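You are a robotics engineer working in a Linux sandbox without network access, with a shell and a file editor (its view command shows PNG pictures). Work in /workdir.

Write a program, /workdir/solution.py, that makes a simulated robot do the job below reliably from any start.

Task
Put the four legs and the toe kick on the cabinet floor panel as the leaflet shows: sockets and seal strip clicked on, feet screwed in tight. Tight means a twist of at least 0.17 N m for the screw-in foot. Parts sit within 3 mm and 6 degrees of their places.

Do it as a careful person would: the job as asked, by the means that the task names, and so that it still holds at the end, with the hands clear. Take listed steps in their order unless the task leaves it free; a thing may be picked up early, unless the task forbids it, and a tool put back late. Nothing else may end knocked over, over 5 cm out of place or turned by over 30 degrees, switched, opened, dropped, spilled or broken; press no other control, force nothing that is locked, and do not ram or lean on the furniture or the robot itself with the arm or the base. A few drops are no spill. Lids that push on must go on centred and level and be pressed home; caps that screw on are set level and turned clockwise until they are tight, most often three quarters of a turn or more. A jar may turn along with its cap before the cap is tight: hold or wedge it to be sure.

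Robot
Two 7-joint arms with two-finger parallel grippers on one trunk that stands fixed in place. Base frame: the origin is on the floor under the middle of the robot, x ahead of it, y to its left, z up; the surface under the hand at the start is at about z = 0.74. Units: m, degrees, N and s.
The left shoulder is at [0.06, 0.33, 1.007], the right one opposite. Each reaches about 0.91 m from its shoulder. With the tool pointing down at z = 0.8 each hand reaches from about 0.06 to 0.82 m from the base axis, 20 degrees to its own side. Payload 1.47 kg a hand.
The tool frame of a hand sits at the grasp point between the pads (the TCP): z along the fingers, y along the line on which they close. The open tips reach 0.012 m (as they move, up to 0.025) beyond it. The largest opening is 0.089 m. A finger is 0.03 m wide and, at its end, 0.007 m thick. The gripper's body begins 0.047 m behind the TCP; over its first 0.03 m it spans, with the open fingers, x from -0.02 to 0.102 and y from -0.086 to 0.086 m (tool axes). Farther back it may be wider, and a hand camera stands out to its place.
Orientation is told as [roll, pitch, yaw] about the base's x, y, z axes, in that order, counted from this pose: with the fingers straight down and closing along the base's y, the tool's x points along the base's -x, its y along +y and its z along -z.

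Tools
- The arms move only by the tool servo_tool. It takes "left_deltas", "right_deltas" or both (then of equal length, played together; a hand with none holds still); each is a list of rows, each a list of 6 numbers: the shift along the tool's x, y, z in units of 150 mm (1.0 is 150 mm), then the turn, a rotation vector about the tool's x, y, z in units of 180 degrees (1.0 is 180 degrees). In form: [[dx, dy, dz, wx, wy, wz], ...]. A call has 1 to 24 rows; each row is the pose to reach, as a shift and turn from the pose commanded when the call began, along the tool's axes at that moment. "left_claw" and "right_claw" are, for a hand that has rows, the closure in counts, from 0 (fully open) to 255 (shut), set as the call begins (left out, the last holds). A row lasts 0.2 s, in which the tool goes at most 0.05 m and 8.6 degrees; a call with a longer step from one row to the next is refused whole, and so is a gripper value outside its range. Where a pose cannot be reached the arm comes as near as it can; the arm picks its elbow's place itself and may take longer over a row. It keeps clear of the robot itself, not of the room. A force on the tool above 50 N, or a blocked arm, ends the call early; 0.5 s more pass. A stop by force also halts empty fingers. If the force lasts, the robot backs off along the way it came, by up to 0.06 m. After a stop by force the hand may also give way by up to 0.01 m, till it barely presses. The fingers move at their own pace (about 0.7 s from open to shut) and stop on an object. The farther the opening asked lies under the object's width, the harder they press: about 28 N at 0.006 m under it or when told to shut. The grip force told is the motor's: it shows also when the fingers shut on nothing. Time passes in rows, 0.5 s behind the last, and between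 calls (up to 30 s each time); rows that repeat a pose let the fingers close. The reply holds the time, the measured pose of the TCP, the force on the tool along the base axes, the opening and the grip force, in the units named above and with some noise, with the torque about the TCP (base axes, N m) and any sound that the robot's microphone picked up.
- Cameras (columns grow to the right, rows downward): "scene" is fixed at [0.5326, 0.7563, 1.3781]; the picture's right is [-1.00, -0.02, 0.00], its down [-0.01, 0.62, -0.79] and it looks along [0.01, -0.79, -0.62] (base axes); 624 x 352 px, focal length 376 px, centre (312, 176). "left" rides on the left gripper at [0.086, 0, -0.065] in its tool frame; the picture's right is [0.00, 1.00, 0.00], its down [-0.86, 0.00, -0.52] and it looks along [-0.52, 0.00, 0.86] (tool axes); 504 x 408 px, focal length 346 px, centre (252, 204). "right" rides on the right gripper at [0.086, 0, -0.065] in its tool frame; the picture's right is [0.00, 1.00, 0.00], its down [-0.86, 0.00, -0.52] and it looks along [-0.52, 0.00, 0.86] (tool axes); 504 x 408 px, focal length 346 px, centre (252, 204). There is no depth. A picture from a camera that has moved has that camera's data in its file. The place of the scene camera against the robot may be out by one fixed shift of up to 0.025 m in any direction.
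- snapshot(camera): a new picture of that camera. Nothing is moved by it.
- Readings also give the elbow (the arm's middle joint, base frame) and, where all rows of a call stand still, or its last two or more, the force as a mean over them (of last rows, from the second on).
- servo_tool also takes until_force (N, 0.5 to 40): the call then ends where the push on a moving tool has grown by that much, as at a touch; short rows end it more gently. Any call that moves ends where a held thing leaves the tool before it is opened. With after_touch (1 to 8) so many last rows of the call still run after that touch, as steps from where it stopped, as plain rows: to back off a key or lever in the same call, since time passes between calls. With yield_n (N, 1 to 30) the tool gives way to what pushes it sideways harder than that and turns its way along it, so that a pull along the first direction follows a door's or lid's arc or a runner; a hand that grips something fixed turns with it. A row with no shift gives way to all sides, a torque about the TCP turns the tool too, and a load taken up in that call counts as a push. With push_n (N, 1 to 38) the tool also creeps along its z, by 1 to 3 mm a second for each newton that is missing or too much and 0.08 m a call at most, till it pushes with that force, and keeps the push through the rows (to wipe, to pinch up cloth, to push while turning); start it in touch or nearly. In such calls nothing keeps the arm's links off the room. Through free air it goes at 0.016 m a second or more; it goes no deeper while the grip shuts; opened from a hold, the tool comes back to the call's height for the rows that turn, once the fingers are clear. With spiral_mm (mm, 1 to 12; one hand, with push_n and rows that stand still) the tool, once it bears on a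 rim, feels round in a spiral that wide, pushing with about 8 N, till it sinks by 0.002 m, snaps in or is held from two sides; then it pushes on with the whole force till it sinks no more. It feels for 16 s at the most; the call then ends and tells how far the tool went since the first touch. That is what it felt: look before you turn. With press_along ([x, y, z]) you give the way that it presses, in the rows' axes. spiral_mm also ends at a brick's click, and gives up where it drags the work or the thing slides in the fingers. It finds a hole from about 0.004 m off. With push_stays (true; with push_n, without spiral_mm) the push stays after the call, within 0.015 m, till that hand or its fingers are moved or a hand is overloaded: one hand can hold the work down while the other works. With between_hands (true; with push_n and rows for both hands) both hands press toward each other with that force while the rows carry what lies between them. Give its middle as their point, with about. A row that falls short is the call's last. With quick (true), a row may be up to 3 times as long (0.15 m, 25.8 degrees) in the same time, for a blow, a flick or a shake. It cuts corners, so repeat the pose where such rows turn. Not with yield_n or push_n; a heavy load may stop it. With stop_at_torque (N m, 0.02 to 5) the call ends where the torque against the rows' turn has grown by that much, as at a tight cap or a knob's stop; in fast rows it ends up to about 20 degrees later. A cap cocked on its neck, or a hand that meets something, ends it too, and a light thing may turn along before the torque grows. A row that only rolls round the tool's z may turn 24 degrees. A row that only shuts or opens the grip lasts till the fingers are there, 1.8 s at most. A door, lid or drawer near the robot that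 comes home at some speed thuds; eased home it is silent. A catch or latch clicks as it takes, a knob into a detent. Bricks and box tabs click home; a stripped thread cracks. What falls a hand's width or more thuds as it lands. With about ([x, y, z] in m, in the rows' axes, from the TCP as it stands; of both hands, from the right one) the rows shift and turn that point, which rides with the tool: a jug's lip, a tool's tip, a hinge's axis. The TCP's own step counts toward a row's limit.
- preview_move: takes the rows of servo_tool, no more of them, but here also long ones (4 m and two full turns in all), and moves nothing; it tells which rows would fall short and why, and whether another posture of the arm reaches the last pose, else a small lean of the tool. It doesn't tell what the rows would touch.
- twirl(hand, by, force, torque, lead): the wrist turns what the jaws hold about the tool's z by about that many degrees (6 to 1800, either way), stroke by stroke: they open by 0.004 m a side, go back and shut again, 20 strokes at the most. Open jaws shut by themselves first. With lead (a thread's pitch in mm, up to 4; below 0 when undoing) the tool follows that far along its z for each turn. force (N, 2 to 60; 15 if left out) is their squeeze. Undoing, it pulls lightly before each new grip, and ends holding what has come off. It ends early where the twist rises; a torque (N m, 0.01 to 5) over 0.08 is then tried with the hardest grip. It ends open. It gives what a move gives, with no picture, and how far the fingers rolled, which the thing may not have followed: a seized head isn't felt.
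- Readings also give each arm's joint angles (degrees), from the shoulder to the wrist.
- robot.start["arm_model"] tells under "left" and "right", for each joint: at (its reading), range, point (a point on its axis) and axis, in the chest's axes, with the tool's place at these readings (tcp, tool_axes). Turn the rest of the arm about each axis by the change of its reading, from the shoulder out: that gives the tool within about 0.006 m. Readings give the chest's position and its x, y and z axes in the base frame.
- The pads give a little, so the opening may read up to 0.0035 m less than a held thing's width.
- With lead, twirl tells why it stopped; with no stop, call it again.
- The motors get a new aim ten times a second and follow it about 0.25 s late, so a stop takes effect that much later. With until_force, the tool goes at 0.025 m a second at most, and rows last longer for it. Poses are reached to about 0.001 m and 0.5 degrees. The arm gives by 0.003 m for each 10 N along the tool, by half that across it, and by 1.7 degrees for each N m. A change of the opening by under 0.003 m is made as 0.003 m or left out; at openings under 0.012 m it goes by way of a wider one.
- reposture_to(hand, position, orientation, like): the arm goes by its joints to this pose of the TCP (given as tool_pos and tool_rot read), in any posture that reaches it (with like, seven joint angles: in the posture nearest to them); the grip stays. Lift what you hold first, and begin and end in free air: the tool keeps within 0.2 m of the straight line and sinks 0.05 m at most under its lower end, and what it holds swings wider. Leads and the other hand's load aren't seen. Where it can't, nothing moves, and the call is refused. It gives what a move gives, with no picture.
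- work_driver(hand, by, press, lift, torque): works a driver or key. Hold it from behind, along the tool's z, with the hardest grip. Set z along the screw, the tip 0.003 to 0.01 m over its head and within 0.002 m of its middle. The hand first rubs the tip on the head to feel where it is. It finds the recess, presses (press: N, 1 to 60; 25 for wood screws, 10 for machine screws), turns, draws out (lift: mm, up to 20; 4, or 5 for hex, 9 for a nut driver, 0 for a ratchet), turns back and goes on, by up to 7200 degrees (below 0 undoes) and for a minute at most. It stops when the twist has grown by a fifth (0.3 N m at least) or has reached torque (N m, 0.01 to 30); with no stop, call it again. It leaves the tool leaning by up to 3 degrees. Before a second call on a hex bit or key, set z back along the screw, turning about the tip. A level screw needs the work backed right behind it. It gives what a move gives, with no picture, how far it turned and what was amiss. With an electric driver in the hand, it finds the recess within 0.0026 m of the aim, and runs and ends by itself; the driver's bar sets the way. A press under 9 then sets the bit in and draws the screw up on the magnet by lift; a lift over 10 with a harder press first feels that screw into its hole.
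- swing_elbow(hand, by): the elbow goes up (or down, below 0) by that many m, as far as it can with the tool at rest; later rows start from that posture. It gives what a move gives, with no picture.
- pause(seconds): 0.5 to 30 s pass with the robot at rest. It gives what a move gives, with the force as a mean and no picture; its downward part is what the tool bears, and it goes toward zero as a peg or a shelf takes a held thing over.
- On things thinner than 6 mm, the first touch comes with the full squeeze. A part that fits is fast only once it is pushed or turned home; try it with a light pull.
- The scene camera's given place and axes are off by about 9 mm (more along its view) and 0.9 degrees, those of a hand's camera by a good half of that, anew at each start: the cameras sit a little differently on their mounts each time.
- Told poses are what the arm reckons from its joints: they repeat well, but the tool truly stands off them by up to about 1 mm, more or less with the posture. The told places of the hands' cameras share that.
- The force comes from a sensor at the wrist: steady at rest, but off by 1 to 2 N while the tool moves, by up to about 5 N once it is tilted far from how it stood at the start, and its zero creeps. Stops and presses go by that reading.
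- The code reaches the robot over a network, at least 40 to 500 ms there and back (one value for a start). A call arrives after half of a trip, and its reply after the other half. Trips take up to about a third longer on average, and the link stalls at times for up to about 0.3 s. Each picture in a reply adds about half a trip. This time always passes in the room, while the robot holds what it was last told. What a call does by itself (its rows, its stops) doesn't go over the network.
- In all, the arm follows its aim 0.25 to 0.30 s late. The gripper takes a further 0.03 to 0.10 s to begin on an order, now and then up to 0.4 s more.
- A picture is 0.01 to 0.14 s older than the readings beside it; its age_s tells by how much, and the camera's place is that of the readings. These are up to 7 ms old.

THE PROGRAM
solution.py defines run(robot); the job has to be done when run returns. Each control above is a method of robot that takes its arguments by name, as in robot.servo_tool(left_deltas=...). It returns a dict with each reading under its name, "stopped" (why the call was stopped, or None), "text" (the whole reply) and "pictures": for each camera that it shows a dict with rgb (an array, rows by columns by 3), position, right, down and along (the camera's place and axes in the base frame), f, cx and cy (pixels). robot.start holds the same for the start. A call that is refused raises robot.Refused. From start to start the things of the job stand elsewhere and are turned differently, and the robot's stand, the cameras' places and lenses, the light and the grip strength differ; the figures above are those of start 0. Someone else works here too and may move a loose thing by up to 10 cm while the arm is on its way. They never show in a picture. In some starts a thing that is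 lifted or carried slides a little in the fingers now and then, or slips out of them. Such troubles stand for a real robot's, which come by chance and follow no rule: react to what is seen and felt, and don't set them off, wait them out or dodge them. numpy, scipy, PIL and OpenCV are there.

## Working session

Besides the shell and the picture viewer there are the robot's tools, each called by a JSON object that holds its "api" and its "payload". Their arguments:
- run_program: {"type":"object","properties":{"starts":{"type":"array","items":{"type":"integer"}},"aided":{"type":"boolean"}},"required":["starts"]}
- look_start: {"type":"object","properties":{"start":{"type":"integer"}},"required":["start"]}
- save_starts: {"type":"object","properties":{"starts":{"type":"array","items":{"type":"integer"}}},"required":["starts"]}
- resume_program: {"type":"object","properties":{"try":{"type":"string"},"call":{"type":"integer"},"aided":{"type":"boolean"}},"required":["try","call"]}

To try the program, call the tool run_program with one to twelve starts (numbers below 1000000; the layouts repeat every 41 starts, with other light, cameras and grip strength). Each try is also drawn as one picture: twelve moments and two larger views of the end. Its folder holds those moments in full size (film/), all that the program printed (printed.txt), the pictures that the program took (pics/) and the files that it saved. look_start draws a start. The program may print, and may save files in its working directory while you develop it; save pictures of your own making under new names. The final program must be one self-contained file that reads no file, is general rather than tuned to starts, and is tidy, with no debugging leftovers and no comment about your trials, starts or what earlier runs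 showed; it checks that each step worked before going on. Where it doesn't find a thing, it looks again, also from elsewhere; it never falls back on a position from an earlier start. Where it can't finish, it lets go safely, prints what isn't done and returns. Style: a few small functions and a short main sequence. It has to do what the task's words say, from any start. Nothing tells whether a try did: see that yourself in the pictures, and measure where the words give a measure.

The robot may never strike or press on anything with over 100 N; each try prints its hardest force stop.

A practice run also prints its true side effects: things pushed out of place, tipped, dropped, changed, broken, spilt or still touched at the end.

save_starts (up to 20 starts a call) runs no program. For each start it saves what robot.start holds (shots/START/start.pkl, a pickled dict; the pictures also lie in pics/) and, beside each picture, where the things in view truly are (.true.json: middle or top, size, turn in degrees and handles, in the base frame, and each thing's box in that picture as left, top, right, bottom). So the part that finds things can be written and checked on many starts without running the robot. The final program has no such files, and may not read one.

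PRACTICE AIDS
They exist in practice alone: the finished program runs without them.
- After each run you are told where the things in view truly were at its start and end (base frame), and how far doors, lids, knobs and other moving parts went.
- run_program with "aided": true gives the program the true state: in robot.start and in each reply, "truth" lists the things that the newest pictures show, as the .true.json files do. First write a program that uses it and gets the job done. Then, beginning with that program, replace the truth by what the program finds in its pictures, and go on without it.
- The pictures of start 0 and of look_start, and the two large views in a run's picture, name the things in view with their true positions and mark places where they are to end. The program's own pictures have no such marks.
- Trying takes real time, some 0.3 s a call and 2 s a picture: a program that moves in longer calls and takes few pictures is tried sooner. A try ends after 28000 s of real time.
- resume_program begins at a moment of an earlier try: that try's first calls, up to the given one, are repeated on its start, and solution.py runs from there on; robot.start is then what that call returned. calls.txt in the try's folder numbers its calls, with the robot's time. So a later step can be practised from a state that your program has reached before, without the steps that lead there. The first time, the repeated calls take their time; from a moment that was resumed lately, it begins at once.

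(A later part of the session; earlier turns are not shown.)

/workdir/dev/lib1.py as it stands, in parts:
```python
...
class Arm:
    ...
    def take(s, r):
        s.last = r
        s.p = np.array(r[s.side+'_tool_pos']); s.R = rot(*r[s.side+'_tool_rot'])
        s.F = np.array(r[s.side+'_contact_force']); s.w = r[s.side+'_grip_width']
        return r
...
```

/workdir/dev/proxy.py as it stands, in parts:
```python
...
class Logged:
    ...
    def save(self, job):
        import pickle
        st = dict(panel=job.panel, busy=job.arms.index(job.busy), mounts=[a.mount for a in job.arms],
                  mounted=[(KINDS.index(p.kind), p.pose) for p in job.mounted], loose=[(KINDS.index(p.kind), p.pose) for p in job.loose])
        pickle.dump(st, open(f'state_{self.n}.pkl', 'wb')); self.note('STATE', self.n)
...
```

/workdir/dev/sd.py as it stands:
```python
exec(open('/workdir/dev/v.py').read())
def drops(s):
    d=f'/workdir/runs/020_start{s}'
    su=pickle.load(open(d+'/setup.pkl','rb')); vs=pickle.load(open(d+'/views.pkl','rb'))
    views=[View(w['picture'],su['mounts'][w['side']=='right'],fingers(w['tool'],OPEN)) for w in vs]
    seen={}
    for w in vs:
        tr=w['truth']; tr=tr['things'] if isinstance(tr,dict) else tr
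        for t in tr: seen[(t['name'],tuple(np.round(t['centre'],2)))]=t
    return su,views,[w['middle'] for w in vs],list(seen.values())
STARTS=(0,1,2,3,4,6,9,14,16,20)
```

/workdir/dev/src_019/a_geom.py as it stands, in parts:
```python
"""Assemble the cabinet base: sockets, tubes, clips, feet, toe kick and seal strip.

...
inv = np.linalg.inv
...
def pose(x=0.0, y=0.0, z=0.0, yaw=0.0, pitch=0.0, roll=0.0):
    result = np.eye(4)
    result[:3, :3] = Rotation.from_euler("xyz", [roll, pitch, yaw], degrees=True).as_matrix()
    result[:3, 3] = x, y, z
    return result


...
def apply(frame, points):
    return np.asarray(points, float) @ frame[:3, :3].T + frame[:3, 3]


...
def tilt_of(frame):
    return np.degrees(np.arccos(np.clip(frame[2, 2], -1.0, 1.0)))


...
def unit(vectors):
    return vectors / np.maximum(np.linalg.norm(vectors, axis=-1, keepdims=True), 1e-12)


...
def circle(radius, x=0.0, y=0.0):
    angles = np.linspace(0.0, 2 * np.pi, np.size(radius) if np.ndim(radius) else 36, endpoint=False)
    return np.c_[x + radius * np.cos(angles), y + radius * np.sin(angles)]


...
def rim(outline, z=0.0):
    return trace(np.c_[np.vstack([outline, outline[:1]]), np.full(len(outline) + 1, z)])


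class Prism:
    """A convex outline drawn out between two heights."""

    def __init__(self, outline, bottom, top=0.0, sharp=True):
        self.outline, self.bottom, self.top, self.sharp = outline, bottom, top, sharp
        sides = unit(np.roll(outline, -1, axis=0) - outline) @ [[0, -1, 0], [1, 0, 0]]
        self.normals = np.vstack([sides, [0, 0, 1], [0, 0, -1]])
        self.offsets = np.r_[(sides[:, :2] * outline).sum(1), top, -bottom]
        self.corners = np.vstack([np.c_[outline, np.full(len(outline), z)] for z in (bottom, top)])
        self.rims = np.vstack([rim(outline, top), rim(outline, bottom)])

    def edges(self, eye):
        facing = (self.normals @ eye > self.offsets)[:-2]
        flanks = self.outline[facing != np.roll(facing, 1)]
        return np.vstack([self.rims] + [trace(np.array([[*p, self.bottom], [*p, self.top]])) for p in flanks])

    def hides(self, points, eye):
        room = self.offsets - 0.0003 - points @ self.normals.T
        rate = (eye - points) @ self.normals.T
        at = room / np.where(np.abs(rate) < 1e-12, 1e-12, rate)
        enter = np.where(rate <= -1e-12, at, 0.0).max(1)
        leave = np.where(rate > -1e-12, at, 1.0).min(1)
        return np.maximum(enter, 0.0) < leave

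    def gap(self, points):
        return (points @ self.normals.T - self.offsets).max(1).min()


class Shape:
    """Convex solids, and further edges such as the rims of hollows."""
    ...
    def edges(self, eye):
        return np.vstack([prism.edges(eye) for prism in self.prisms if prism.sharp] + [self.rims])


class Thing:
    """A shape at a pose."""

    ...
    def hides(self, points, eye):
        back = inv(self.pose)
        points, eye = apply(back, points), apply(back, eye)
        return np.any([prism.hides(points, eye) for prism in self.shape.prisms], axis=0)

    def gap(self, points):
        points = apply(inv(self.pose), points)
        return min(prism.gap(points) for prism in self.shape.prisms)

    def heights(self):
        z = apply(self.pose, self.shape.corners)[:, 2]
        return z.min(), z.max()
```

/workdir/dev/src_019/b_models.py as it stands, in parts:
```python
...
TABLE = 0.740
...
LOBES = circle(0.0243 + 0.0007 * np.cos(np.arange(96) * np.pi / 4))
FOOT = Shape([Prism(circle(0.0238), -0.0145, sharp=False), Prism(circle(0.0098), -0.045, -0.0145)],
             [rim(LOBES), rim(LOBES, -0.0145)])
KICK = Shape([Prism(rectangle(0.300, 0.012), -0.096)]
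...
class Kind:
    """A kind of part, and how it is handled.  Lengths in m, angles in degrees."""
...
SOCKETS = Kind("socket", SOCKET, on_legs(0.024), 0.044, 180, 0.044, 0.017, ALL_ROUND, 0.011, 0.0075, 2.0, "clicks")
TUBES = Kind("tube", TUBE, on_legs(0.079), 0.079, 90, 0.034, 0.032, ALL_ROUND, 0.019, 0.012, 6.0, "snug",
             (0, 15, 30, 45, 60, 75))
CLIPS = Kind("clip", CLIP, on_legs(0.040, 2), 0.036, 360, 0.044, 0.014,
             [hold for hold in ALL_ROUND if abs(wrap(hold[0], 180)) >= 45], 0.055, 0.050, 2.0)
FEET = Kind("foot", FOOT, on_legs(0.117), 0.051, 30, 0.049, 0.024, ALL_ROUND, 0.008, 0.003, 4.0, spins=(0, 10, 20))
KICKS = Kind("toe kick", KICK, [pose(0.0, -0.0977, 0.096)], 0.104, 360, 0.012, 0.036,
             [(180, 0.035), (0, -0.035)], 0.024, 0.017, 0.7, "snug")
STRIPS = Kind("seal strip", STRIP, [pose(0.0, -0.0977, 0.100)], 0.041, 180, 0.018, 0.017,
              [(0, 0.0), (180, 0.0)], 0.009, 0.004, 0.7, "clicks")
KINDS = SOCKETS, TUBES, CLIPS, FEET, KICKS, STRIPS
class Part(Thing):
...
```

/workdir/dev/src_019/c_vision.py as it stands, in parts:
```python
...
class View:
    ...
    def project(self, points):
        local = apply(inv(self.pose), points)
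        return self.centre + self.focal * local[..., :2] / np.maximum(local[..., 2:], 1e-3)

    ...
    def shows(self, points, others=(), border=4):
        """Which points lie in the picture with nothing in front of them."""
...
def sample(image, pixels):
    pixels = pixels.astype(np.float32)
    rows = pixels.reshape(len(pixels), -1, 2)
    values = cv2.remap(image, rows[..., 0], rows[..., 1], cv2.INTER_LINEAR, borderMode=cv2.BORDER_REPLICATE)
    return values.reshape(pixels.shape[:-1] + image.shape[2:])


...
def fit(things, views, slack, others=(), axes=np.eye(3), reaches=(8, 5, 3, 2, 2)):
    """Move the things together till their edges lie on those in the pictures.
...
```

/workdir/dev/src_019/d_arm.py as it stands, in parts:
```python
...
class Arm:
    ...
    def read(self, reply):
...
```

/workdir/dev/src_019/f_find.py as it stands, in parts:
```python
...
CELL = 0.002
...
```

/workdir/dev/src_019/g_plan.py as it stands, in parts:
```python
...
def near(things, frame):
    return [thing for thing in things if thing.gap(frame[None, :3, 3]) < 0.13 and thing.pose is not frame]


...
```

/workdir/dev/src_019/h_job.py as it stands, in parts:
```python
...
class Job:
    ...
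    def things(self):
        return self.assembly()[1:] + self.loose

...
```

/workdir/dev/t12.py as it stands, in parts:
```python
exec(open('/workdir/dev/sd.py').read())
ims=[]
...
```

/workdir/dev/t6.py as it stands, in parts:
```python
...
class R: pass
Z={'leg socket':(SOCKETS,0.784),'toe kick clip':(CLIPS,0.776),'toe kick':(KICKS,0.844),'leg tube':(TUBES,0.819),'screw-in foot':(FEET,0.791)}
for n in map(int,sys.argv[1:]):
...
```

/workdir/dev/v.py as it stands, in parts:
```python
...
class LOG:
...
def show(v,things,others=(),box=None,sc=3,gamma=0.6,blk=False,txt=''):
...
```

View /workdir/dev/m.png

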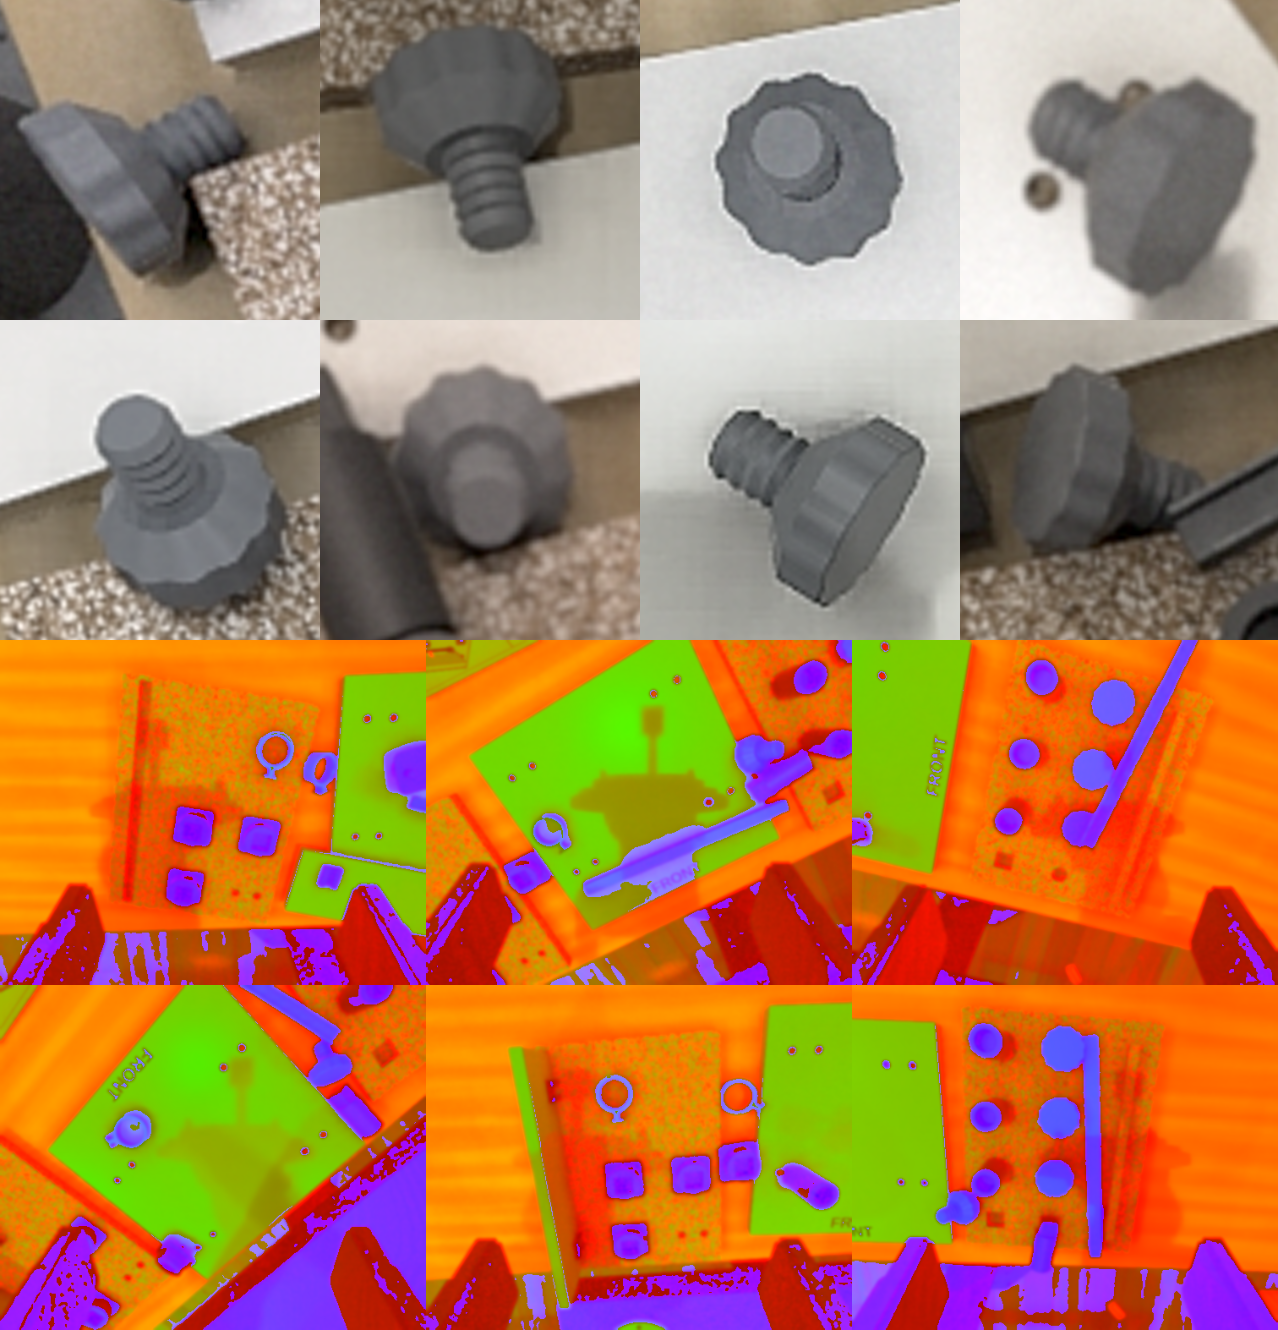

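```bash
cd /workdir; cat > dev/t13.py <<'E'
exec(open('/workdir/dev/sd.py').read())
ims=[]
for s in STARTS[:8]:
    su,views,mids,tr=drops(s)
    im=np.full((320,330,3),255,np.uint8)
    def put(r,c,col,rad=0):
        x=np.clip((r*300).astype(int),0,329); y=np.clip((200-c*1000).astype(int),0,319); im[y,x]=col
    for g in np.arange(0,1.1,.2): im[:,int(g*300)]=200
    for g in (-.1,-.05,0,.05,.1,.15): im[int(200-g*1000)]=200 if g else 100
    for k in (1,4,7):
        v=views[k]
        pts=apply(su['panel'],np.array([[x,y,0] for x in np.linspace(-.14,.14,9) for y in np.linspace(-.14,.14,9)]))
        pts=pts[v.shows(pts)]
        white=np.percentile(sample(v.smooth,v.project(pts)),70,axis=0)
        rel=cv2.GaussianBlur(v.rgb,(0,0),1.5)/white
        chroma=(rel[...,0]-rel[...,2])/(rel[...,0]+rel[...,2]+0.15)
        put(rel[:280:3,::3,1].ravel(),chroma[:280:3,::3].ravel(),(0,0,0))
        for t in tr:
            c={'leg socket':(255,0,0),'leg tube':(255,0,255),'screw-in foot':(0,80,255),'seal strip':(0,200,0)}.get(t['name'])
            p=np.array([t['centre']])
            if c and v.shows(p,border=12)[0]:
                x,y=v.project(p)[0].astype(int)
                put(rel[y-6:y+7,x-6:x+7,1].ravel(),chroma[y-6:y+7,x-6:x+7].ravel(),c)
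    ims.append(im)
save(ims,4)
E
python3 dev/t13.py
```

```text
(no output)
```

View /workdir/dev/m.png

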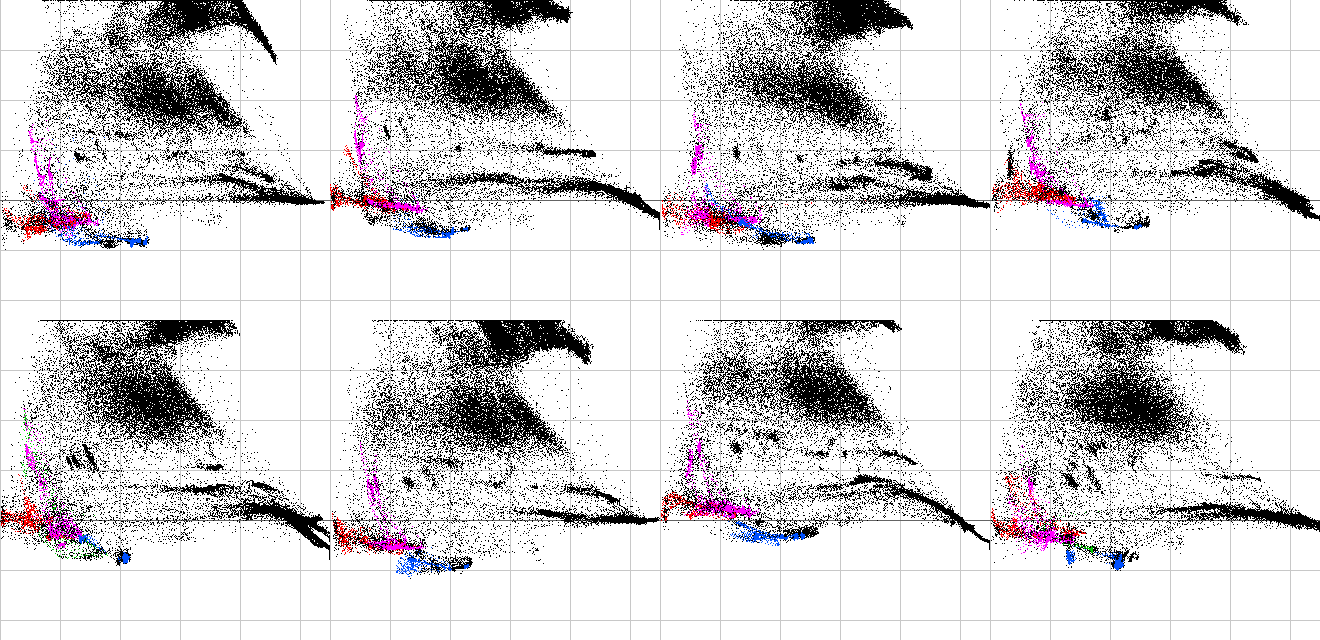

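```bash
cd /workdir; python3 - <<'E'
import re
p='src/a_geom.py'; s=open(p).read()
a=s.index('class Prism:'); b=s.index('    def hides(self, points, eye):\n        room')
s=s[:a]+'''class Prism:
    """A convex outline drawn out between two heights; it may taper toward the bottom."""

    def __init__(self, outline, bottom, top=0.0, sharp=True, taper=1.0):
        self.upper = np.c_[outline, np.full(len(outline), top)]
        self.lower = np.c_[outline * taper, np.full(len(outline), bottom)]
        sides = unit(np.cross(self.lower - self.upper, np.roll(self.upper, -1, axis=0) - self.upper))
        self.normals = np.vstack([sides, [0, 0, 1], [0, 0, -1]])
        self.offsets = np.r_[(sides * self.upper).sum(1), top, -bottom]
        self.corners = np.vstack([self.upper, self.lower])
        self.rims = np.vstack([rim(outline, top), rim(outline * taper, bottom)])
        self.sharp = sharp

    def edges(self, eye):
        facing = (self.normals @ eye > self.offsets)[:-2]
        flanks = np.stack([self.lower, self.upper], 1)[facing != np.roll(facing, 1)]
        return np.vstack([self.rims, *map(trace, flanks)])

'''+s[b:]
s=s.replace('''    def gap(self, points):
        return (points @ self.normals.T - self.offsets).max(1).min()
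''','''    def gaps(self, points):
        return (points @ self.normals.T - self.offsets).max(1)
''')
s=s.replace('''        return np.vstack([prism.edges(eye) for prism in self.prisms if prism.sharp] + [self.rims])
''','''        return np.vstack([prism.edges(eye) for prism in self.prisms if prism.sharp] + [self.rims])

    def gaps(self, points):
        return np.min([prism.gaps(points) for prism in self.prisms], axis=0)
''')
s=s.replace('''        points = apply(inv(self.pose), points)
        return min(prism.gap(points) for prism in self.shape.prisms)
''','''        return self.shape.gaps(apply(inv(self.pose), points)).min()
''')
open(p,'w').write(s)
p='src/b_models.py'; s=open(p).read()
s=s.replace('''FOOT = Shape([Prism(circle(0.0238), -0.0145, sharp=False), Prism(circle(0.0098), -0.045, -0.0145)],
             [rim(LOBES), rim(LOBES, -0.0145)])''','''FOOT = Shape([Prism(circle(0.0238), -0.0145, sharp=False), Prism(circle(0.0236), -0.023, -0.0145, taper=0.6),
              Prism(circle(0.0098), -0.045, -0.023)], [rim(LOBES), rim(LOBES, -0.0145)])''')
open(p,'w').write(s)
E
cat > src/f_stray.py <<'E'
# ---------------------------------------------------------------- finding a part that lies anyhow

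VOXEL = 0.003


def plastic(view):
    """How much each pixel has the dark, neutral colour of the small parts (0 to 1)."""
    red, green, blue = (cv2.GaussianBlur(view.rgb, (0, 0), 1.2) / view.white).transpose(2, 0, 1)
    warmth = (red - blue) / (red + blue + 0.15)
    return (np.clip(0.5 + (0.07 - 0.1 * green - warmth) / 0.03, 0.0, 1.0) * (green < 0.8)).astype(np.float32)


def clear_sight(view, things):
    """The pixels that none of the things covers."""
    clear = np.pad(np.ones(np.subtract(view.rgb.shape[:2], 4), np.float32), 2)
    for thing in (*view.blockers, *things):
        for prism in thing.shape.prisms:
            pixels = np.clip(view.project(apply(thing.pose, prism.corners)), -9000, 9000)
            cv2.fillConvexPoly(clear, cv2.convexHull(pixels.round().astype(np.int32)), 0.0)
    return cv2.erode(clear, np.ones((5, 5)))


class Hull:
    """The room over the table that looks like plastic in all views, apart from the known things."""

    def __init__(self, views, known, middle, span):
        self.corner = np.array([middle[0] - span, middle[1] - span, TABLE - 0.009])
        cells = np.moveaxis(np.indices((round(2 * span / VOXEL),) * 2 + (40,)), 0, -1)
        doubted, seen = 0.0, 0.0
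        for view in views:
            colour, clear = plastic(view), clear_sight(view, known)
            votes = sample(np.dstack([clear * (1 - colour), clear * colour]), view.project(self.corner + VOXEL * cells))
            doubted, seen = np.maximum(doubted, votes[..., 0]), seen + votes[..., 1]
        self.filled = (1 - doubted) * np.minimum(seen / 2, 1.0)

    def scores(self, shape, frame, shifts):
        """How well the shape fills the hull, with empty room round it, at each shift of whole voxels."""
        steps = np.array(self.filled.strides) // self.filled.itemsize
        points, weights = shape.probes
        cells = np.round((apply(frame, points) - self.corner) / VOXEL).astype(int)
        return self.filled.take((shifts @ steps)[:, None] + cells @ steps, mode="clip") @ weights

    def matches(self, kind, count):
        """The poses in which a part of this kind explains the hull best."""
        spots = 2 * np.argwhere(self.filled[::2, ::2].max(2) > 0.6)
        shifts = np.vstack([np.c_[spots, np.full(len(spots), level)] for level in (0, 3, 6)] + [[0, 0, 0]])
        found = []
        for frame in kind.attitudes():
            middle = apply(frame, kind.shape.corners.mean(0))
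            frame = pose(*self.corner[:2] - middle[:2], TABLE - Thing(kind.shape, frame).heights()[0]) @ frame
            scores = self.scores(kind.shape, frame, shifts)
            found.append((scores.max(), pose(*VOXEL * shifts[scores.argmax()]) @ frame))
        return sorted(found, key=lambda match: -match[0])[:count]


def find_stray(kind, views, middle, span, known):
    """The most likely part of this kind in any attitude, and its merit."""
    hull = Hull(views, known, middle, span)
    best = 0.0, None
    for _, frame in hull.matches(kind, 30):
        frame, support = fit([Part(kind, frame)], views, (0.004, 0.004, 0.005, 10, 10, 10), near(known, frame))
        merit = support + hull.scores(kind.shape, frame, np.zeros((1, 3), int))[0]
        if merit > best[0]:
            best = merit, Part(kind, frame)
            LOG.last = support, _  # dev
    return best


E
cat > dev/t14.py <<'E'
exec(open('/workdir/dev/sd.py').read())
import sys
def probes(shape):
    rng=np.random.default_rng(0)
    pts=rng.uniform(shape.corners.min(0)-0.008,shape.corners.max(0)+0.008,(4000,3)); g=shape.gaps(pts)
    a,b=pts[(g<-0.001)&(g>-0.006)][:80],pts[(g>0.002)&(g<0.008)][:80]
    return np.vstack([a,b]),np.r_[np.full(80,1/80),np.full(80,-1/80)]
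for k in KINDS: k.shape.probes=probes(k.shape)
def attitudes(k):
    if k is STRIPS: return [pose(yaw=y,roll=r) for y in range(0,180,3) for r in (0,90,180)]
    spins={SOCKETS:(0,30,60),TUBES:(0,45),FEET:(0,),CLIPS:range(0,360,30)}[k]
    return [pose(yaw=y,roll=r)@pose(yaw=s) for r in np.arange(0,91 if k is CLIPS else 181,22.5) for y in range(0,360,20) for s in spins]
Kind.attitudes=attitudes
NAME={'leg socket':SOCKETS,'leg tube':TUBES,'screw-in foot':FEET,'toe kick clip':CLIPS,'seal strip':STRIPS,'toe kick':KICKS}
def centre(p): c=p.shape.corners; return apply(p.pose,(c.min(0)+c.max(0))/2)
ims=[]
for s in map(int,sys.argv[1:]):
    su,views,mids,tr=drops(s)
    for v in views:
        pts=apply(su['panel'],np.array([[x,y,0] for x in np.linspace(-.14,.14,9) for y in np.linspace(-.14,.14,9)]))
        pts=pts[v.shows(pts)]
        v.white=np.percentile(sample(v.smooth,v.project(pts)),70,axis=0) if len(pts) else None
    for v in views[:6]: v.white=views[4].white
    for v in views[6:]: v.white=views[7].white
    loose=[Part(KINDS[k],f) for k,f in su['loose']]
    still=[p for p in loose if any(NAME.get(t['name']) is p.kind and np.linalg.norm(centre(p)-t['centre'])<0.012 for t in tr) or (p.kind is STRIPS and not any(t['name']=='seal strip' for t in tr) and 0)]
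    for kind in (SOCKETS,TUBES,FEET,CLIPS,STRIPS):
        T=[t for t in tr if NAME.get(t['name']) is kind and not any(p.kind is kind and np.linalg.norm(centre(p)-t['centre'])<0.012 for p in still)]
        t0=time.time(); res=[]
        for r in range(3):
            m,p=find_stray(kind,views[3*r:3*r+3],mids[3*r],0.27,still)
            res.append((m,p,r,LOG.last if p else None))
        res.sort(key=lambda x:-x[0]); m,p,r,l=res[0]
        print(s,kind.name,'merit %.2f'%m,np.round(l,2),'others',[round(x[0],2) for x in res[1:]],np.round(centre(p),3),'tilt %.0f'%tilt_of(p.pose),'| truth',[(t['centre'],t['tilt']) for t in T],'%.0fs'%(time.time()-t0),flush=True)
        ims.append(cv2.resize(show(views[3*r+1],[p],txt=f'{s} {kind.name} {m:.2f}'),(260,260),interpolation=cv2.INTER_AREA))
M=np.vstack([np.hstack(ims[i:i+5]) for i in range(0,len(ims),5)]); Image.fromarray(M).save(f'/workdir/dev/m{sys.argv[1]}.png')
E
(OMP_NUM_THREADS=1 python3 dev/t14.py 0 1 2 3 4 > dev/o1.txt 2>&1 &  OMP_NUM_THREADS=1 python3 dev/t14.py 6 9 14 16 20 > dev/o2.txt 2>&1; wait); cat dev/o1.txt dev/o2.txt
```

```text
0 socket merit 1.10 [0.46 0.65] others [np.float64(1.06), np.float64(1.01)] [ 0.462 -0.077  0.766] tilt 58 | truth [([0.56, -0.107, 0.775], 24)] 6s
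0 tube merit 0.84 [0.19 0.51] others [np.float64(0.82), np.float64(0.79)] [ 0.407 -0.187  0.782] tilt 151 | truth [([0.522, 0.036, 0.795], 0)] 5s
0 foot merit 1.22 [0.56 0.68] others [np.float64(0.96), np.float64(0.9)] [ 0.408 -0.177  0.759] tilt 68 | truth [([0.41, -0.177, 0.758], 65)] 5s
0 clip merit 1.37 [0.6  0.69] others [np.float64(1.37), np.float64(1.32)] [0.488 0.139 0.774] tilt 77 | truth [([0.504, -0.003, 0.766], 0)] 6s
0 seal strip merit 1.27 [0.88 0.32] others [np.float64(0.93), np.float64(0.52)] [0.464 0.009 0.762] tilt 23 | truth [] 8s
1 socket merit 1.27 [0.59 0.72] others [np.float64(1.0), np.float64(0.98)] [ 0.609 -0.064  0.769] tilt 68 | truth [([0.676, 0.061, 0.775], 180)] 7s
1 tube merit 1.03 [0.41 0.49] others [np.float64(0.98), np.float64(0.84)] [0.531 0.157 0.778] tilt 140 | truth [([0.527, -0.051, 0.783], 67)] 6s
1 foot merit 1.07 [0.54 0.6 ] others [np.float64(1.02), np.float64(0.88)] [ 0.654 -0.157  0.767] tilt 97 | truth [([0.653, -0.156, 0.768], 100)] 7s
1 clip merit 1.47 [0.7 0.7] others [np.float64(1.37), np.float64(1.01)] [ 0.555 -0.207  0.762] tilt 78 | truth [([0.671, 0.173, 0.757], 150)] 7s
1 seal strip merit 1.25 [0.78 0.48] others [np.float64(0.94), np.float64(0.61)] [ 0.589 -0.094  0.76 ] tilt 175 | truth [] 9s
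2 socket merit 1.33 [0.7  0.69] others [np.float64(0.96), np.float64(0.83)] [0.485 0.002 0.768] tilt 118 | truth [([0.576, 0.183, 0.775], 0)] 7s
2 tube merit 1.02 [0.4  0.62] others [np.float64(0.91), np.float64(0.83)] [ 0.367 -0.009  0.772] tilt 104 | truth [([0.364, -0.008, 0.764], 102)] 6s
2 foot merit 1.25 [0.71 0.57] others [np.float64(1.17), np.float64(0.84)] [ 0.566 -0.047  0.779] tilt 177 | truth [([0.566, -0.048, 0.781], 180)] 5s
2 clip merit 1.50 [0.66 0.71] others [np.float64(1.43), np.float64(1.23)] [ 0.447 -0.135  0.765] tilt 78 | truth [] 7s
2 seal strip merit 1.16 [0.75 0.44] others [np.float64(0.89), np.float64(0.36)] [ 0.484 -0.018  0.76 ] tilt 175 | truth [] 9s
3 socket merit 0.99 [0.23 0.73] others [np.float64(0.95), np.float64(0.89)] [ 0.498 -0.113  0.779] tilt 79 | truth [([0.392, 0.176, 0.766], 2)] 8s
3 tube merit 1.37 [0.68 0.65] others [np.float64(1.25), np.float64(0.9)] [0.368 0.103 0.794] tilt 1 | truth [([0.369, 0.103, 0.795], 0)] 6s
3 foot merit 1.21 [0.52 0.6 ] others [np.float64(0.9), np.float64(0.87)] [ 0.508 -0.116  0.775] tilt 67 | truth [([0.508, -0.115, 0.776], 65)] 6s
3 clip merit 1.34 [0.59 0.75] others [np.float64(1.04), np.float64(0.94)] [ 0.296 -0.388  0.765] tilt 98 | truth [([0.474, 0.171, 0.757], 20)] 9s
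3 seal strip merit 1.40 [0.77 0.55] others [np.float64(0.84), np.float64(0.46)] [ 0.42  -0.375  0.768] tilt 179 | truth [] 9s
4 socket merit 1.48 [0.74 0.75] others [np.float64(1.29), np.float64(0.97)] [ 0.459 -0.122  0.77 ] tilt 55 | truth [([0.372, 0.135, 0.757], 24)] 7s
4 tube merit 1.56 [0.87 0.69] others [np.float64(1.01), np.float64(0.79)] [ 0.612 -0.166  0.794] tilt 0 | truth [([0.612, -0.165, 0.795], 0)] 6s
4 foot merit 1.01 [0.5  0.59] others [np.float64(1.01), np.float64(0.94)] [ 0.329 -0.264  0.769] tilt 115 | truth [([-0.628, -0.51, 0.023], 180)] 6s
4 clip merit 1.56 [0.79 0.72] others [np.float64(1.27), np.float64(1.08)] [ 0.356 -0.257  0.77 ] tilt 78 | truth [([0.472, 0.076, 0.766], 0)] 7s
4 seal strip merit 1.27 [0.7  0.56] others [np.float64(0.98), np.float64(0.43)] [ 0.418 -0.168  0.767] tilt 92 | truth [([0.416, -0.165, 0.766], 179)] 9s
6 socket merit 1.01 [0.28 0.67] others [np.float64(0.98), np.float64(0.98)] [ 0.505 -0.298  0.783] tilt 76 | truth [([0.564, 0.044, 0.775], 24)] 7s
6 tube merit 1.29 [0.7  0.57] others [np.float64(1.01), np.float64(0.94)] [ 0.488 -0.291  0.776] tilt 90 | truth [([0.488, -0.29, 0.777], 90)] 5s
6 foot merit 1.33 [0.7  0.58] others [np.float64(1.17), np.float64(0.98)] [ 0.537 -0.17   0.78 ] tilt 154 | truth [([0.535, -0.168, 0.781], 152)] 5s
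6 clip merit 1.37 [0.61 0.76] others [np.float64(1.13), np.float64(0.92)] [ 0.613 -0.353  0.762] tilt 95 | truth [([0.692, 0.174, 0.756], 30)] 7s
6 seal strip merit 1.44 [0.81 0.62] others [np.float64(0.77), np.float64(0.7)] [ 0.612 -0.353  0.765] tilt 5 | truth [] 9s
9 socket merit 0.98 [0.28 0.7 ] others [np.float64(0.97), np.float64(0.91)] [0.574 0.234 0.787] tilt 74 | truth [([0.562, 0.224, 0.758], 0)] 7s
9 tube merit 1.09 [0.52 0.57] others [np.float64(0.96), np.float64(0.86)] [ 0.519 -0.138  0.776] tilt 103 | truth [([0.519, -0.138, 0.775], 82)] 6s
9 foot merit 1.03 [0.37 0.63] others [np.float64(1.02), np.float64(0.98)] [ 0.546 -0.275  0.777] tilt 26 | truth [([0.556, -0.135, 0.772], 149), ([0.539, -0.275, 0.768], 0)] 6s
9 clip merit 1.44 [0.67 0.64] others [np.float64(1.42), np.float64(1.38)] [0.497 0.107 0.765] tilt 75 | truth [([0.596, 0.153, 0.766], 0)] 7s
9 seal strip merit 1.54 [0.95 0.51] others [np.float64(0.79), np.float64(0.77)] [0.488 0.012 0.763] tilt 0 | truth [] 9s
14 socket merit 1.16 [0.53 0.64] others [np.float64(1.14), np.float64(1.13)] [ 0.45  -0.083  0.771] tilt 114 | truth [([0.393, 0.374, 0.757], 28), ([0.632, 0.291, 0.785], 156)] 8s
14 tube merit 1.20 [0.54 0.66] others [np.float64(0.94), np.float64(0.91)] [ 0.426 -0.224  0.775] tilt 91 | truth [([0.427, -0.225, 0.777], 90)] 6s
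14 foot merit 1.25 [0.7  0.52] others [np.float64(1.03), np.float64(0.9)] [0.593 0.044 0.777] tilt 65 | truth [([0.593, 0.044, 0.776], 65), ([0.536, -0.257, 0.768], 0)] 6s
14 clip merit 1.30 [0.6  0.71] others [np.float64(1.29), np.float64(1.25)] [ 0.46  -0.007  0.777] tilt 69 | truth [] 8s
14 seal strip merit 1.31 [0.97 0.34] others [np.float64(0.7), np.float64(0.59)] [0.452 0.045 0.764] tilt 179 | truth [([0.453, 0.045, 0.764], 0)] 10s
16 socket merit 0.97 [0.25 0.64] others [np.float64(0.9), np.float64(0.9)] [0.447 0.059 0.798] tilt 92 | truth [([0.511, 0.246, 0.775], 180)] 7s
16 tube merit 1.30 [0.81 0.51] others [np.float64(0.8), np.float64(0.56)] [0.45  0.068 0.794] tilt 0 | truth [([0.45, 0.068, 0.795], 0)] 6s
16 foot merit 0.93 [0.56 0.48] others [np.float64(0.86), np.float64(0.8)] [ 0.619 -0.237  0.772] tilt 78 | truth [([0.213, -0.026, 0.064], 65)] 6s
16 clip merit 1.32 [0.63 0.74] others [np.float64(0.97), np.float64(0.96)] [ 0.7   -0.266  0.763] tilt 102 | truth [([0.59, 0.14, 0.766], 0)] 6s
16 seal strip merit 1.66 [0.92 0.6 ] others [np.float64(0.62), np.float64(0.56)] [ 0.677 -0.26   0.773] tilt 94 | truth [] 9s
20 socket merit 1.18 [0.71 0.63] others [np.float64(1.0), np.float64(0.98)] [0.308 0.162 0.766] tilt 34 | truth [([0.306, 0.162, 0.765], 35)] 9s
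20 tube merit 1.19 [0.57 0.59] others [np.float64(1.09), np.float64(0.96)] [ 0.285 -0.164  0.757] tilt 92 | truth [([0.283, -0.163, 0.757], 90)] 7s
20 foot merit 1.19 [0.44 0.63] others [np.float64(1.1), np.float64(0.91)] [ 0.359 -0.176  0.761] tilt 61 | truth [([0.359, -0.176, 0.76], 59)] 6s
20 clip merit 1.43 [0.67 0.75] others [np.float64(1.26), np.float64(0.9)] [ 0.49  -0.172  0.758] tilt 63 | truth [([0.476, 0.062, 0.766], 0)] 11s
20 seal strip merit 1.46 [0.76 0.54] others [np.float64(1.25), np.float64(0.48)] [ 0.506 -0.164  0.763] tilt 68 | truth [] 10s
```

```bash
cd /workdir; cat > src/f_stray.py <<'E'
# ---------------------------------------------------------------- finding a part that lies anyhow

def silhouette(things, project, size):
    mask = np.zeros(size, np.float32)
    for thing in things:
        for prism in thing.shape.prisms:
            pixels = np.clip(project(apply(thing.pose, prism.corners)), -2000, 2000)
            cv2.fillConvexPoly(mask, cv2.convexHull((8 * pixels).round().astype(np.int32)), 1.0, shift=3)
    return mask


def widened(mask, pixels):
    return cv2.dilate(mask, cv2.getStructuringElement(cv2.MORPH_ELLIPSE, (2 * pixels + 1,) * 2))


def plastic(view, known):
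    """For each pixel: whether it has the dark, neutral colour of the small parts, and whether nothing known is there."""
    red, green, blue = (cv2.GaussianBlur(view.rgb, (0, 0), 1.2) / view.white).transpose(2, 0, 1)
    warmth = (red - blue) / (red + blue + 0.15)
    colour = np.clip(0.5 + (0.07 - 0.1 * green - warmth) / 0.03, 0.0, 1.0) * (green < 0.8)
    covered = silhouette((*view.blockers, *known), view.project, green.shape)
    covered[[0, -1]] = covered[:, [0, -1]] = 1.0
    return np.dstack([colour, 1 - widened(covered, 2)]).astype(np.float32)


def plastic_map(views, masks, grid):
    """Where on a level grid all views show plastic."""
    colour, clear = np.moveaxis([sample(mask, view.project(grid)) for view, mask in zip(views, masks)], -1, 0)
    return (1 - (clear * (1 - colour)).max(0)) * np.minimum((clear * colour).sum(0) / 2, 1.0)


def overlap(part, views, masks):
    """How well the part's silhouettes agree with the plastic seen in and round them (0 to 1)."""
    both = either = 0.0
    for view, mask in zip(views, masks):
        colour, clear = mask.transpose(2, 0, 1)
        inside = silhouette([part], view.project, colour.shape)
        both += (clear * inside * colour).sum()
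        either += (clear * np.maximum(inside, widened(inside, 10) * colour)).sum()
    return both / (either + 200.0)


def stray_matches(kind, views, masks, grid):
    """For each attitude and height, the place where the part's plan view covers the plastic best."""
    maps = [(plastic_map(views, masks, grid + [0.0, 0.0, z]), z) for z in TABLE + np.arange(0.008, 0.06, 0.01)]
    for frame in kind.attitudes():
        thing = Thing(kind.shape, frame)
        corners = apply(frame, kind.shape.corners)
        middle = (corners.min(0) + corners.max(0)) / 2
        half = int(np.abs(corners - middle).max() / CELL) + 6
        inside = silhouette([thing], lambda points: (points - middle)[:, :2] / CELL + half, (2 * half + 1,) * 2)
        ring = widened(inside, 4) - inside
        for level, z in maps:
            if -0.006 < z - TABLE - (middle[2] - corners[:, 2].min()) < 0.026:
                scores = cv2.filter2D(level, -1, inside / inside.sum() - ring / ring.sum(), borderType=cv2.BORDER_CONSTANT)
                yield scores.max(), pose(*grid.reshape(-1, 3)[scores.argmax()] + [0.0, 0.0, z] - middle) @ frame


def find_stray(kind, views, middle, span, known):
    """The most likely part of this kind in any attitude, and its merit."""
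    masks = [plastic(view, known) for view in views]
    steps = np.arange(-span, span, CELL)
    grid = np.stack(np.meshgrid(middle[0] + steps, middle[1] + steps, [0.0]), -1)[:, :, 0]
    best = 0.0, None
    for _, frame in sorted(stray_matches(kind, views, masks, grid), key=lambda match: -match[0])[:60]:
        frame, support = fit([Part(kind, frame)], views, (0.004, 0.004, 0.005, 10, 10, 10), near(known, frame))
        merit = support + overlap(Part(kind, frame), views, masks)
        if merit > best[0]:
            best = merit, Part(kind, frame)
            LOG.last = support, _  # dev
    return best


E
python3 - <<'E'
p='/workdir/dev/t14.py'; s=open(p).read()
s=s.replace("for k in KINDS: k.shape.probes=probes(k.shape)\n","")
s=s.replace("    for kind in (SOCKETS,TUBES,FEET,CLIPS,STRIPS):\n","""    ball=Shape([Prism(circle(0.034),-0.02,0.02)])
    strip=[]
    for kind in (STRIPS,TUBES,FEET,SOCKETS,CLIPS):
        extra=strip+[Thing(ball,pose(*t['centre'])) for t in tr if NAME.get(t['name']) in (SOCKETS,TUBES,FEET,CLIPS) and NAME.get(t['name']) is not kind and not any(np.linalg.norm(centre(p)-t['centre'])<0.012 for p in still)]
""").replace("0.27,still)","0.27,still+extra)").replace("        print(s,kind.name","        if kind is STRIPS: strip=[p]\n        print(s,kind.name").replace("[round(x[0],2) for","[float(round(x[0],2)) for")
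open(p,'w').write(s)
E
(OMP_NUM_THREADS=1 python3 dev/t14.py 0 1 2 3 4 > dev/o1.txt 2>&1 &  OMP_NUM_THREADS=1 python3 dev/t14.py 6 9 14 16 20 > dev/o2.txt 2>&1; wait); cat dev/o1.txt dev/o2.txt | sed 's/merit //; s/others //; s/truth //' | sort -k2,2 -s; python3 -c "
from PIL import Image; import numpy as np
Image.fromarray(np.hstack([np.array(Image.open(f'/workdir/dev/m{k}.png')) for k in (0,6)])).resize((2080,1040)).save('/workdir/dev/m.png')"
```

```text
Still running in the background as job /tmp/bash_jobs.1000/103ea654dfac (pid 6899).
```

View /workdir/dev/m.png

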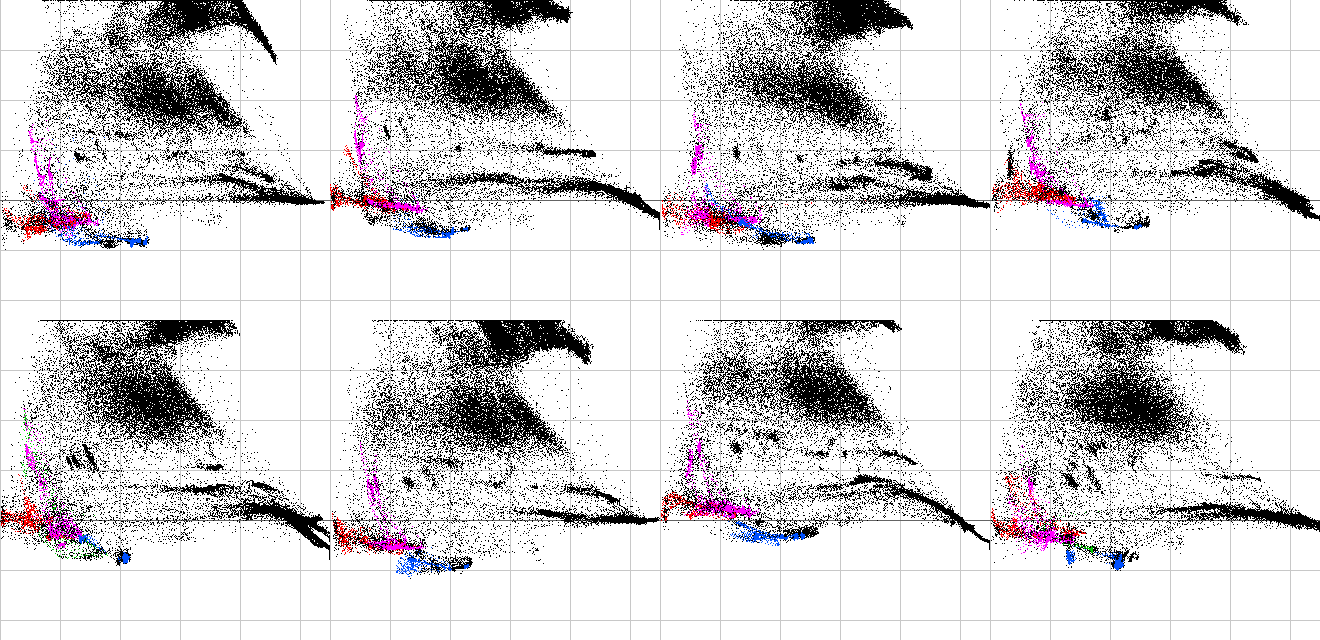

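```bash
cat /tmp/bash_jobs.1000/103ea654dfac/stdout /tmp/bash_jobs.1000/103ea654dfac/stderr
```

```text
0 clip 0.92 [0.27 0.63] [0.8600000143051147, 0.8500000238418579] [ 0.506 -0.011  0.776] tilt 66 | [([0.504, -0.003, 0.766], 0)] 58s
1 clip 0.89 [0.46 0.59] [0.8799999952316284, 0.8500000238418579] [ 0.428 -0.225  0.761] tilt 62 | [([0.671, 0.173, 0.757], 150)] 57s
2 clip 1.11 [0.57 0.56] [0.8100000023841858, 0.7599999904632568] [0.481 0.031 0.763] tilt 101 | [] 51s
3 clip 0.77 [0.23 0.48] [0.7099999785423279, 0.699999988079071] [ 0.153 -0.151  0.765] tilt 74 | [([0.474, 0.171, 0.757], 20)] 52s
4 clip 1.46 [0.73 0.7 ] [1.4500000476837158, 0.6499999761581421] [0.472 0.075 0.766] tilt 1 | [([0.472, 0.076, 0.766], 0)] 58s
6 clip 1.38 [0.69 0.62] [0.7200000286102295, 0.6000000238418579] [0.692 0.173 0.757] tilt 30 | [([0.692, 0.174, 0.756], 30)] 61s
9 clip 0.84 [0.44 0.63] [0.75, 0.6399999856948853] [0.378 0.241 0.764] tilt 116 | [([0.596, 0.153, 0.766], 0)] 56s
14 clip 0.80 [0.37 0.5 ] [0.7599999904632568, 0.6600000262260437] [0.276 0.019 0.78 ] tilt 43 | [] 52s
16 clip 0.98 [0.56 0.69] [0.6700000166893005, 0.6600000262260437] [0.382 0.31  0.772] tilt 115 | [([0.59, 0.14, 0.766], 0)] 54s
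20 clip 0.86 [0.3  0.67] [0.7400000095367432, 0.7200000286102295] [0.469 0.066 0.773] tilt 90 | [([0.476, 0.062, 0.766], 0)] 56s
0 foot 1.17 [0.36 0.69] [1.0700000524520874, 0.7699999809265137] [ 0.409 -0.176  0.763] tilt 65 | [([0.41, -0.177, 0.758], 65)] 19s
1 foot 1.32 [0.54 0.6 ] [1.2400000095367432, 0.7300000190734863] [ 0.654 -0.155  0.766] tilt 100 | [([0.653, -0.156, 0.768], 100)] 20s
2 foot 1.73 [0.85 0.95] [1.5399999618530273, 0.7599999904632568] [ 0.564 -0.053  0.75 ] tilt 16 | [([0.566, -0.048, 0.781], 180)] 18s
3 foot 1.41 [0.55 0.8 ] [1.350000023841858, 0.7799999713897705] [ 0.508 -0.116  0.775] tilt 67 | [([0.508, -0.115, 0.776], 65)] 17s
4 foot 0.75 [0.28 0.32] [0.7099999785423279, 0.6800000071525574] [ 0.226 -0.395  0.798] tilt 128 | [([-0.628, -0.51, 0.023], 180)] 18s
6 foot 1.59 [0.7  0.82] [1.5099999904632568, 0.7699999809265137] [ 0.537 -0.17   0.779] tilt 154 | [([0.535, -0.168, 0.781], 152)] 20s
9 foot 1.27 [0.51 0.82] [1.1799999475479126, 0.7099999785423279] [ 0.536 -0.273  0.778] tilt 11 | [([0.556, -0.135, 0.772], 149), ([0.539, -0.275, 0.768], 0)] 19s
14 foot 1.46 [0.71 0.79] [1.2400000095367432, 0.7900000214576721] [0.593 0.044 0.776] tilt 65 | [([0.593, 0.044, 0.776], 65), ([0.536, -0.257, 0.768], 0)] 19s
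16 foot 0.76 [0.24 0.45] [0.7200000286102295, 0.6499999761581421] [0.367 0.297 0.762] tilt 58 | [([0.213, -0.026, 0.064], 65)] 18s
20 foot 1.42 [0.57 0.77] [1.2200000286102295, 0.6499999761581421] [ 0.361 -0.176  0.763] tilt 61 | [([0.359, -0.176, 0.76], 59)] 19s
0 seal strip 1.68 [0.94 0.38] [1.4199999570846558, 1.409999966621399] [0.464 0.009 0.761] tilt 23 | [] 22s
1 seal strip 1.47 [0.79 0.43] [1.440000057220459, 0.9800000190734863] [ 0.589 -0.093  0.76 ] tilt 5 | [] 23s
2 seal strip 1.47 [0.8  0.35] [1.440000057220459, 0.699999988079071] [ 0.484 -0.017  0.759] tilt 103 | [] 23s
3 seal strip 1.69 [0.82 0.77] [1.0700000524520874, 0.8600000143051147] [ 0.42  -0.376  0.766] tilt 1 | [] 22s
4 seal strip 1.56 [0.76 0.8 ] [1.25, 0.699999988079071] [ 0.416 -0.167  0.766] tilt 3 | [([0.416, -0.165, 0.766], 179)] 23s
6 seal strip 1.70 [0.82 0.43] [1.0099999904632568, 0.9700000286102295] [ 0.611 -0.353  0.765] tilt 174 | [] 26s
9 seal strip 1.81 [0.97 0.82] [1.149999976158142, 1.090000033378601] [0.488 0.012 0.763] tilt 1 | [] 23s
14 seal strip 1.68 [0.97 0.34] [1.2899999618530273, 1.100000023841858] [0.452 0.045 0.764] tilt 1 | [([0.453, 0.045, 0.764], 0)] 23s
16 seal strip 1.81 [0.92 0.62] [0.9599999785423279, 0.8199999928474426] [ 0.673 -0.259  0.773] tilt 94 | [] 20s
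20 seal strip 1.77 [0.93 0.62] [1.5, 0.7799999713897705] [ 0.504 -0.163  0.765] tilt 68 | [] 21s
0 socket 1.74 [0.87 0.89] [1.6200000047683716, 0.7400000095367432] [ 0.555 -0.107  0.766] tilt 153 | [([0.56, -0.107, 0.775], 24)] 35s
1 socket 1.78 [0.98 0.81] [1.649999976158142, 0.8100000023841858] [0.676 0.06  0.775] tilt 178 | [([0.676, 0.061, 0.775], 180)] 34s
2 socket 1.67 [0.86 0.76] [1.659999966621399, 0.75] [0.577 0.181 0.774] tilt 1 | [([0.576, 0.183, 0.775], 0)] 32s
3 socket 1.56 [0.75 0.78] [1.5299999713897705, 0.8700000047683716] [0.393 0.175 0.764] tilt 4 | [([0.392, 0.176, 0.766], 2)] 32s
4 socket 1.46 [0.73 0.69] [1.4600000381469727, 0.800000011920929] [0.372 0.134 0.758] tilt 27 | [([0.372, 0.135, 0.757], 24)] 35s
6 socket 1.61 [0.97 0.62] [1.5299999713897705, 0.7799999713897705] [0.56  0.043 0.768] tilt 155 | [([0.564, 0.044, 0.775], 24)] 35s
9 socket 1.54 [0.73 0.76] [1.4700000286102295, 0.7200000286102295] [0.563 0.225 0.756] tilt 2 | [([0.562, 0.224, 0.758], 0)] 34s
14 socket 1.58 [0.81 0.74] [0.7900000214576721, 0.7699999809265137] [0.393 0.373 0.757] tilt 29 | [([0.393, 0.374, 0.757], 28), ([0.632, 0.291, 0.785], 156)] 33s
16 socket 1.73 [0.89 0.84] [1.6799999475479126, 0.75] [0.512 0.246 0.773] tilt 179 | [([0.511, 0.246, 0.775], 180)] 34s
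20 socket 1.54 [0.73 0.83] [1.3899999856948853, 0.8100000023841858] [0.308 0.161 0.765] tilt 35 | [([0.306, 0.162, 0.765], 35)] 36s
0 tube 1.53 [0.78 0.54] [0.8100000023841858, 0.7599999904632568] [0.522 0.036 0.796] tilt 0 | [([0.522, 0.036, 0.795], 0)] 24s
1 tube 1.11 [0.42 0.61] [0.7200000286102295, 0.7200000286102295] [ 0.528 -0.059  0.773] tilt 96 | [([0.527, -0.051, 0.783], 67)] 26s
2 tube 1.49 [0.83 0.68] [1.2599999904632568, 0.7799999713897705] [ 0.364 -0.009  0.765] tilt 102 | [([0.364, -0.008, 0.764], 102)] 23s
3 tube 1.52 [0.72 0.67] [1.159999966621399, 0.800000011920929] [0.368 0.102 0.793] tilt 4 | [([0.369, 0.103, 0.795], 0)] 23s
4 tube 1.75 [0.89 0.79] [0.8199999928474426, 0.699999988079071] [ 0.612 -0.165  0.794] tilt 0 | [([0.612, -0.165, 0.795], 0)] 24s
6 tube 1.39 [0.7  0.72] [0.8899999856948853, 0.7099999785423279] [ 0.488 -0.291  0.776] tilt 90 | [([0.488, -0.29, 0.777], 90)] 26s
9 tube 0.92 [0.32 0.55] [0.800000011920929, 0.699999988079071] [ 0.515 -0.115  0.786] tilt 170 | [([0.519, -0.138, 0.775], 82)] 26s
14 tube 1.22 [0.57 0.7 ] [0.8799999952316284, 0.7900000214576721] [ 0.427 -0.224  0.775] tilt 89 | [([0.427, -0.225, 0.777], 90)] 25s
16 tube 1.23 [0.58 0.65] [0.7900000214576721, 0.5799999833106995] [0.45  0.068 0.809] tilt 180 | [([0.45, 0.068, 0.795], 0)] 25s
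20 tube 1.40 [0.62 0.72] [1.3700000047683716, 0.7400000095367432] [ 0.285 -0.164  0.758] tilt 91 | [([0.283, -0.163, 0.757], 90)] 24s
```

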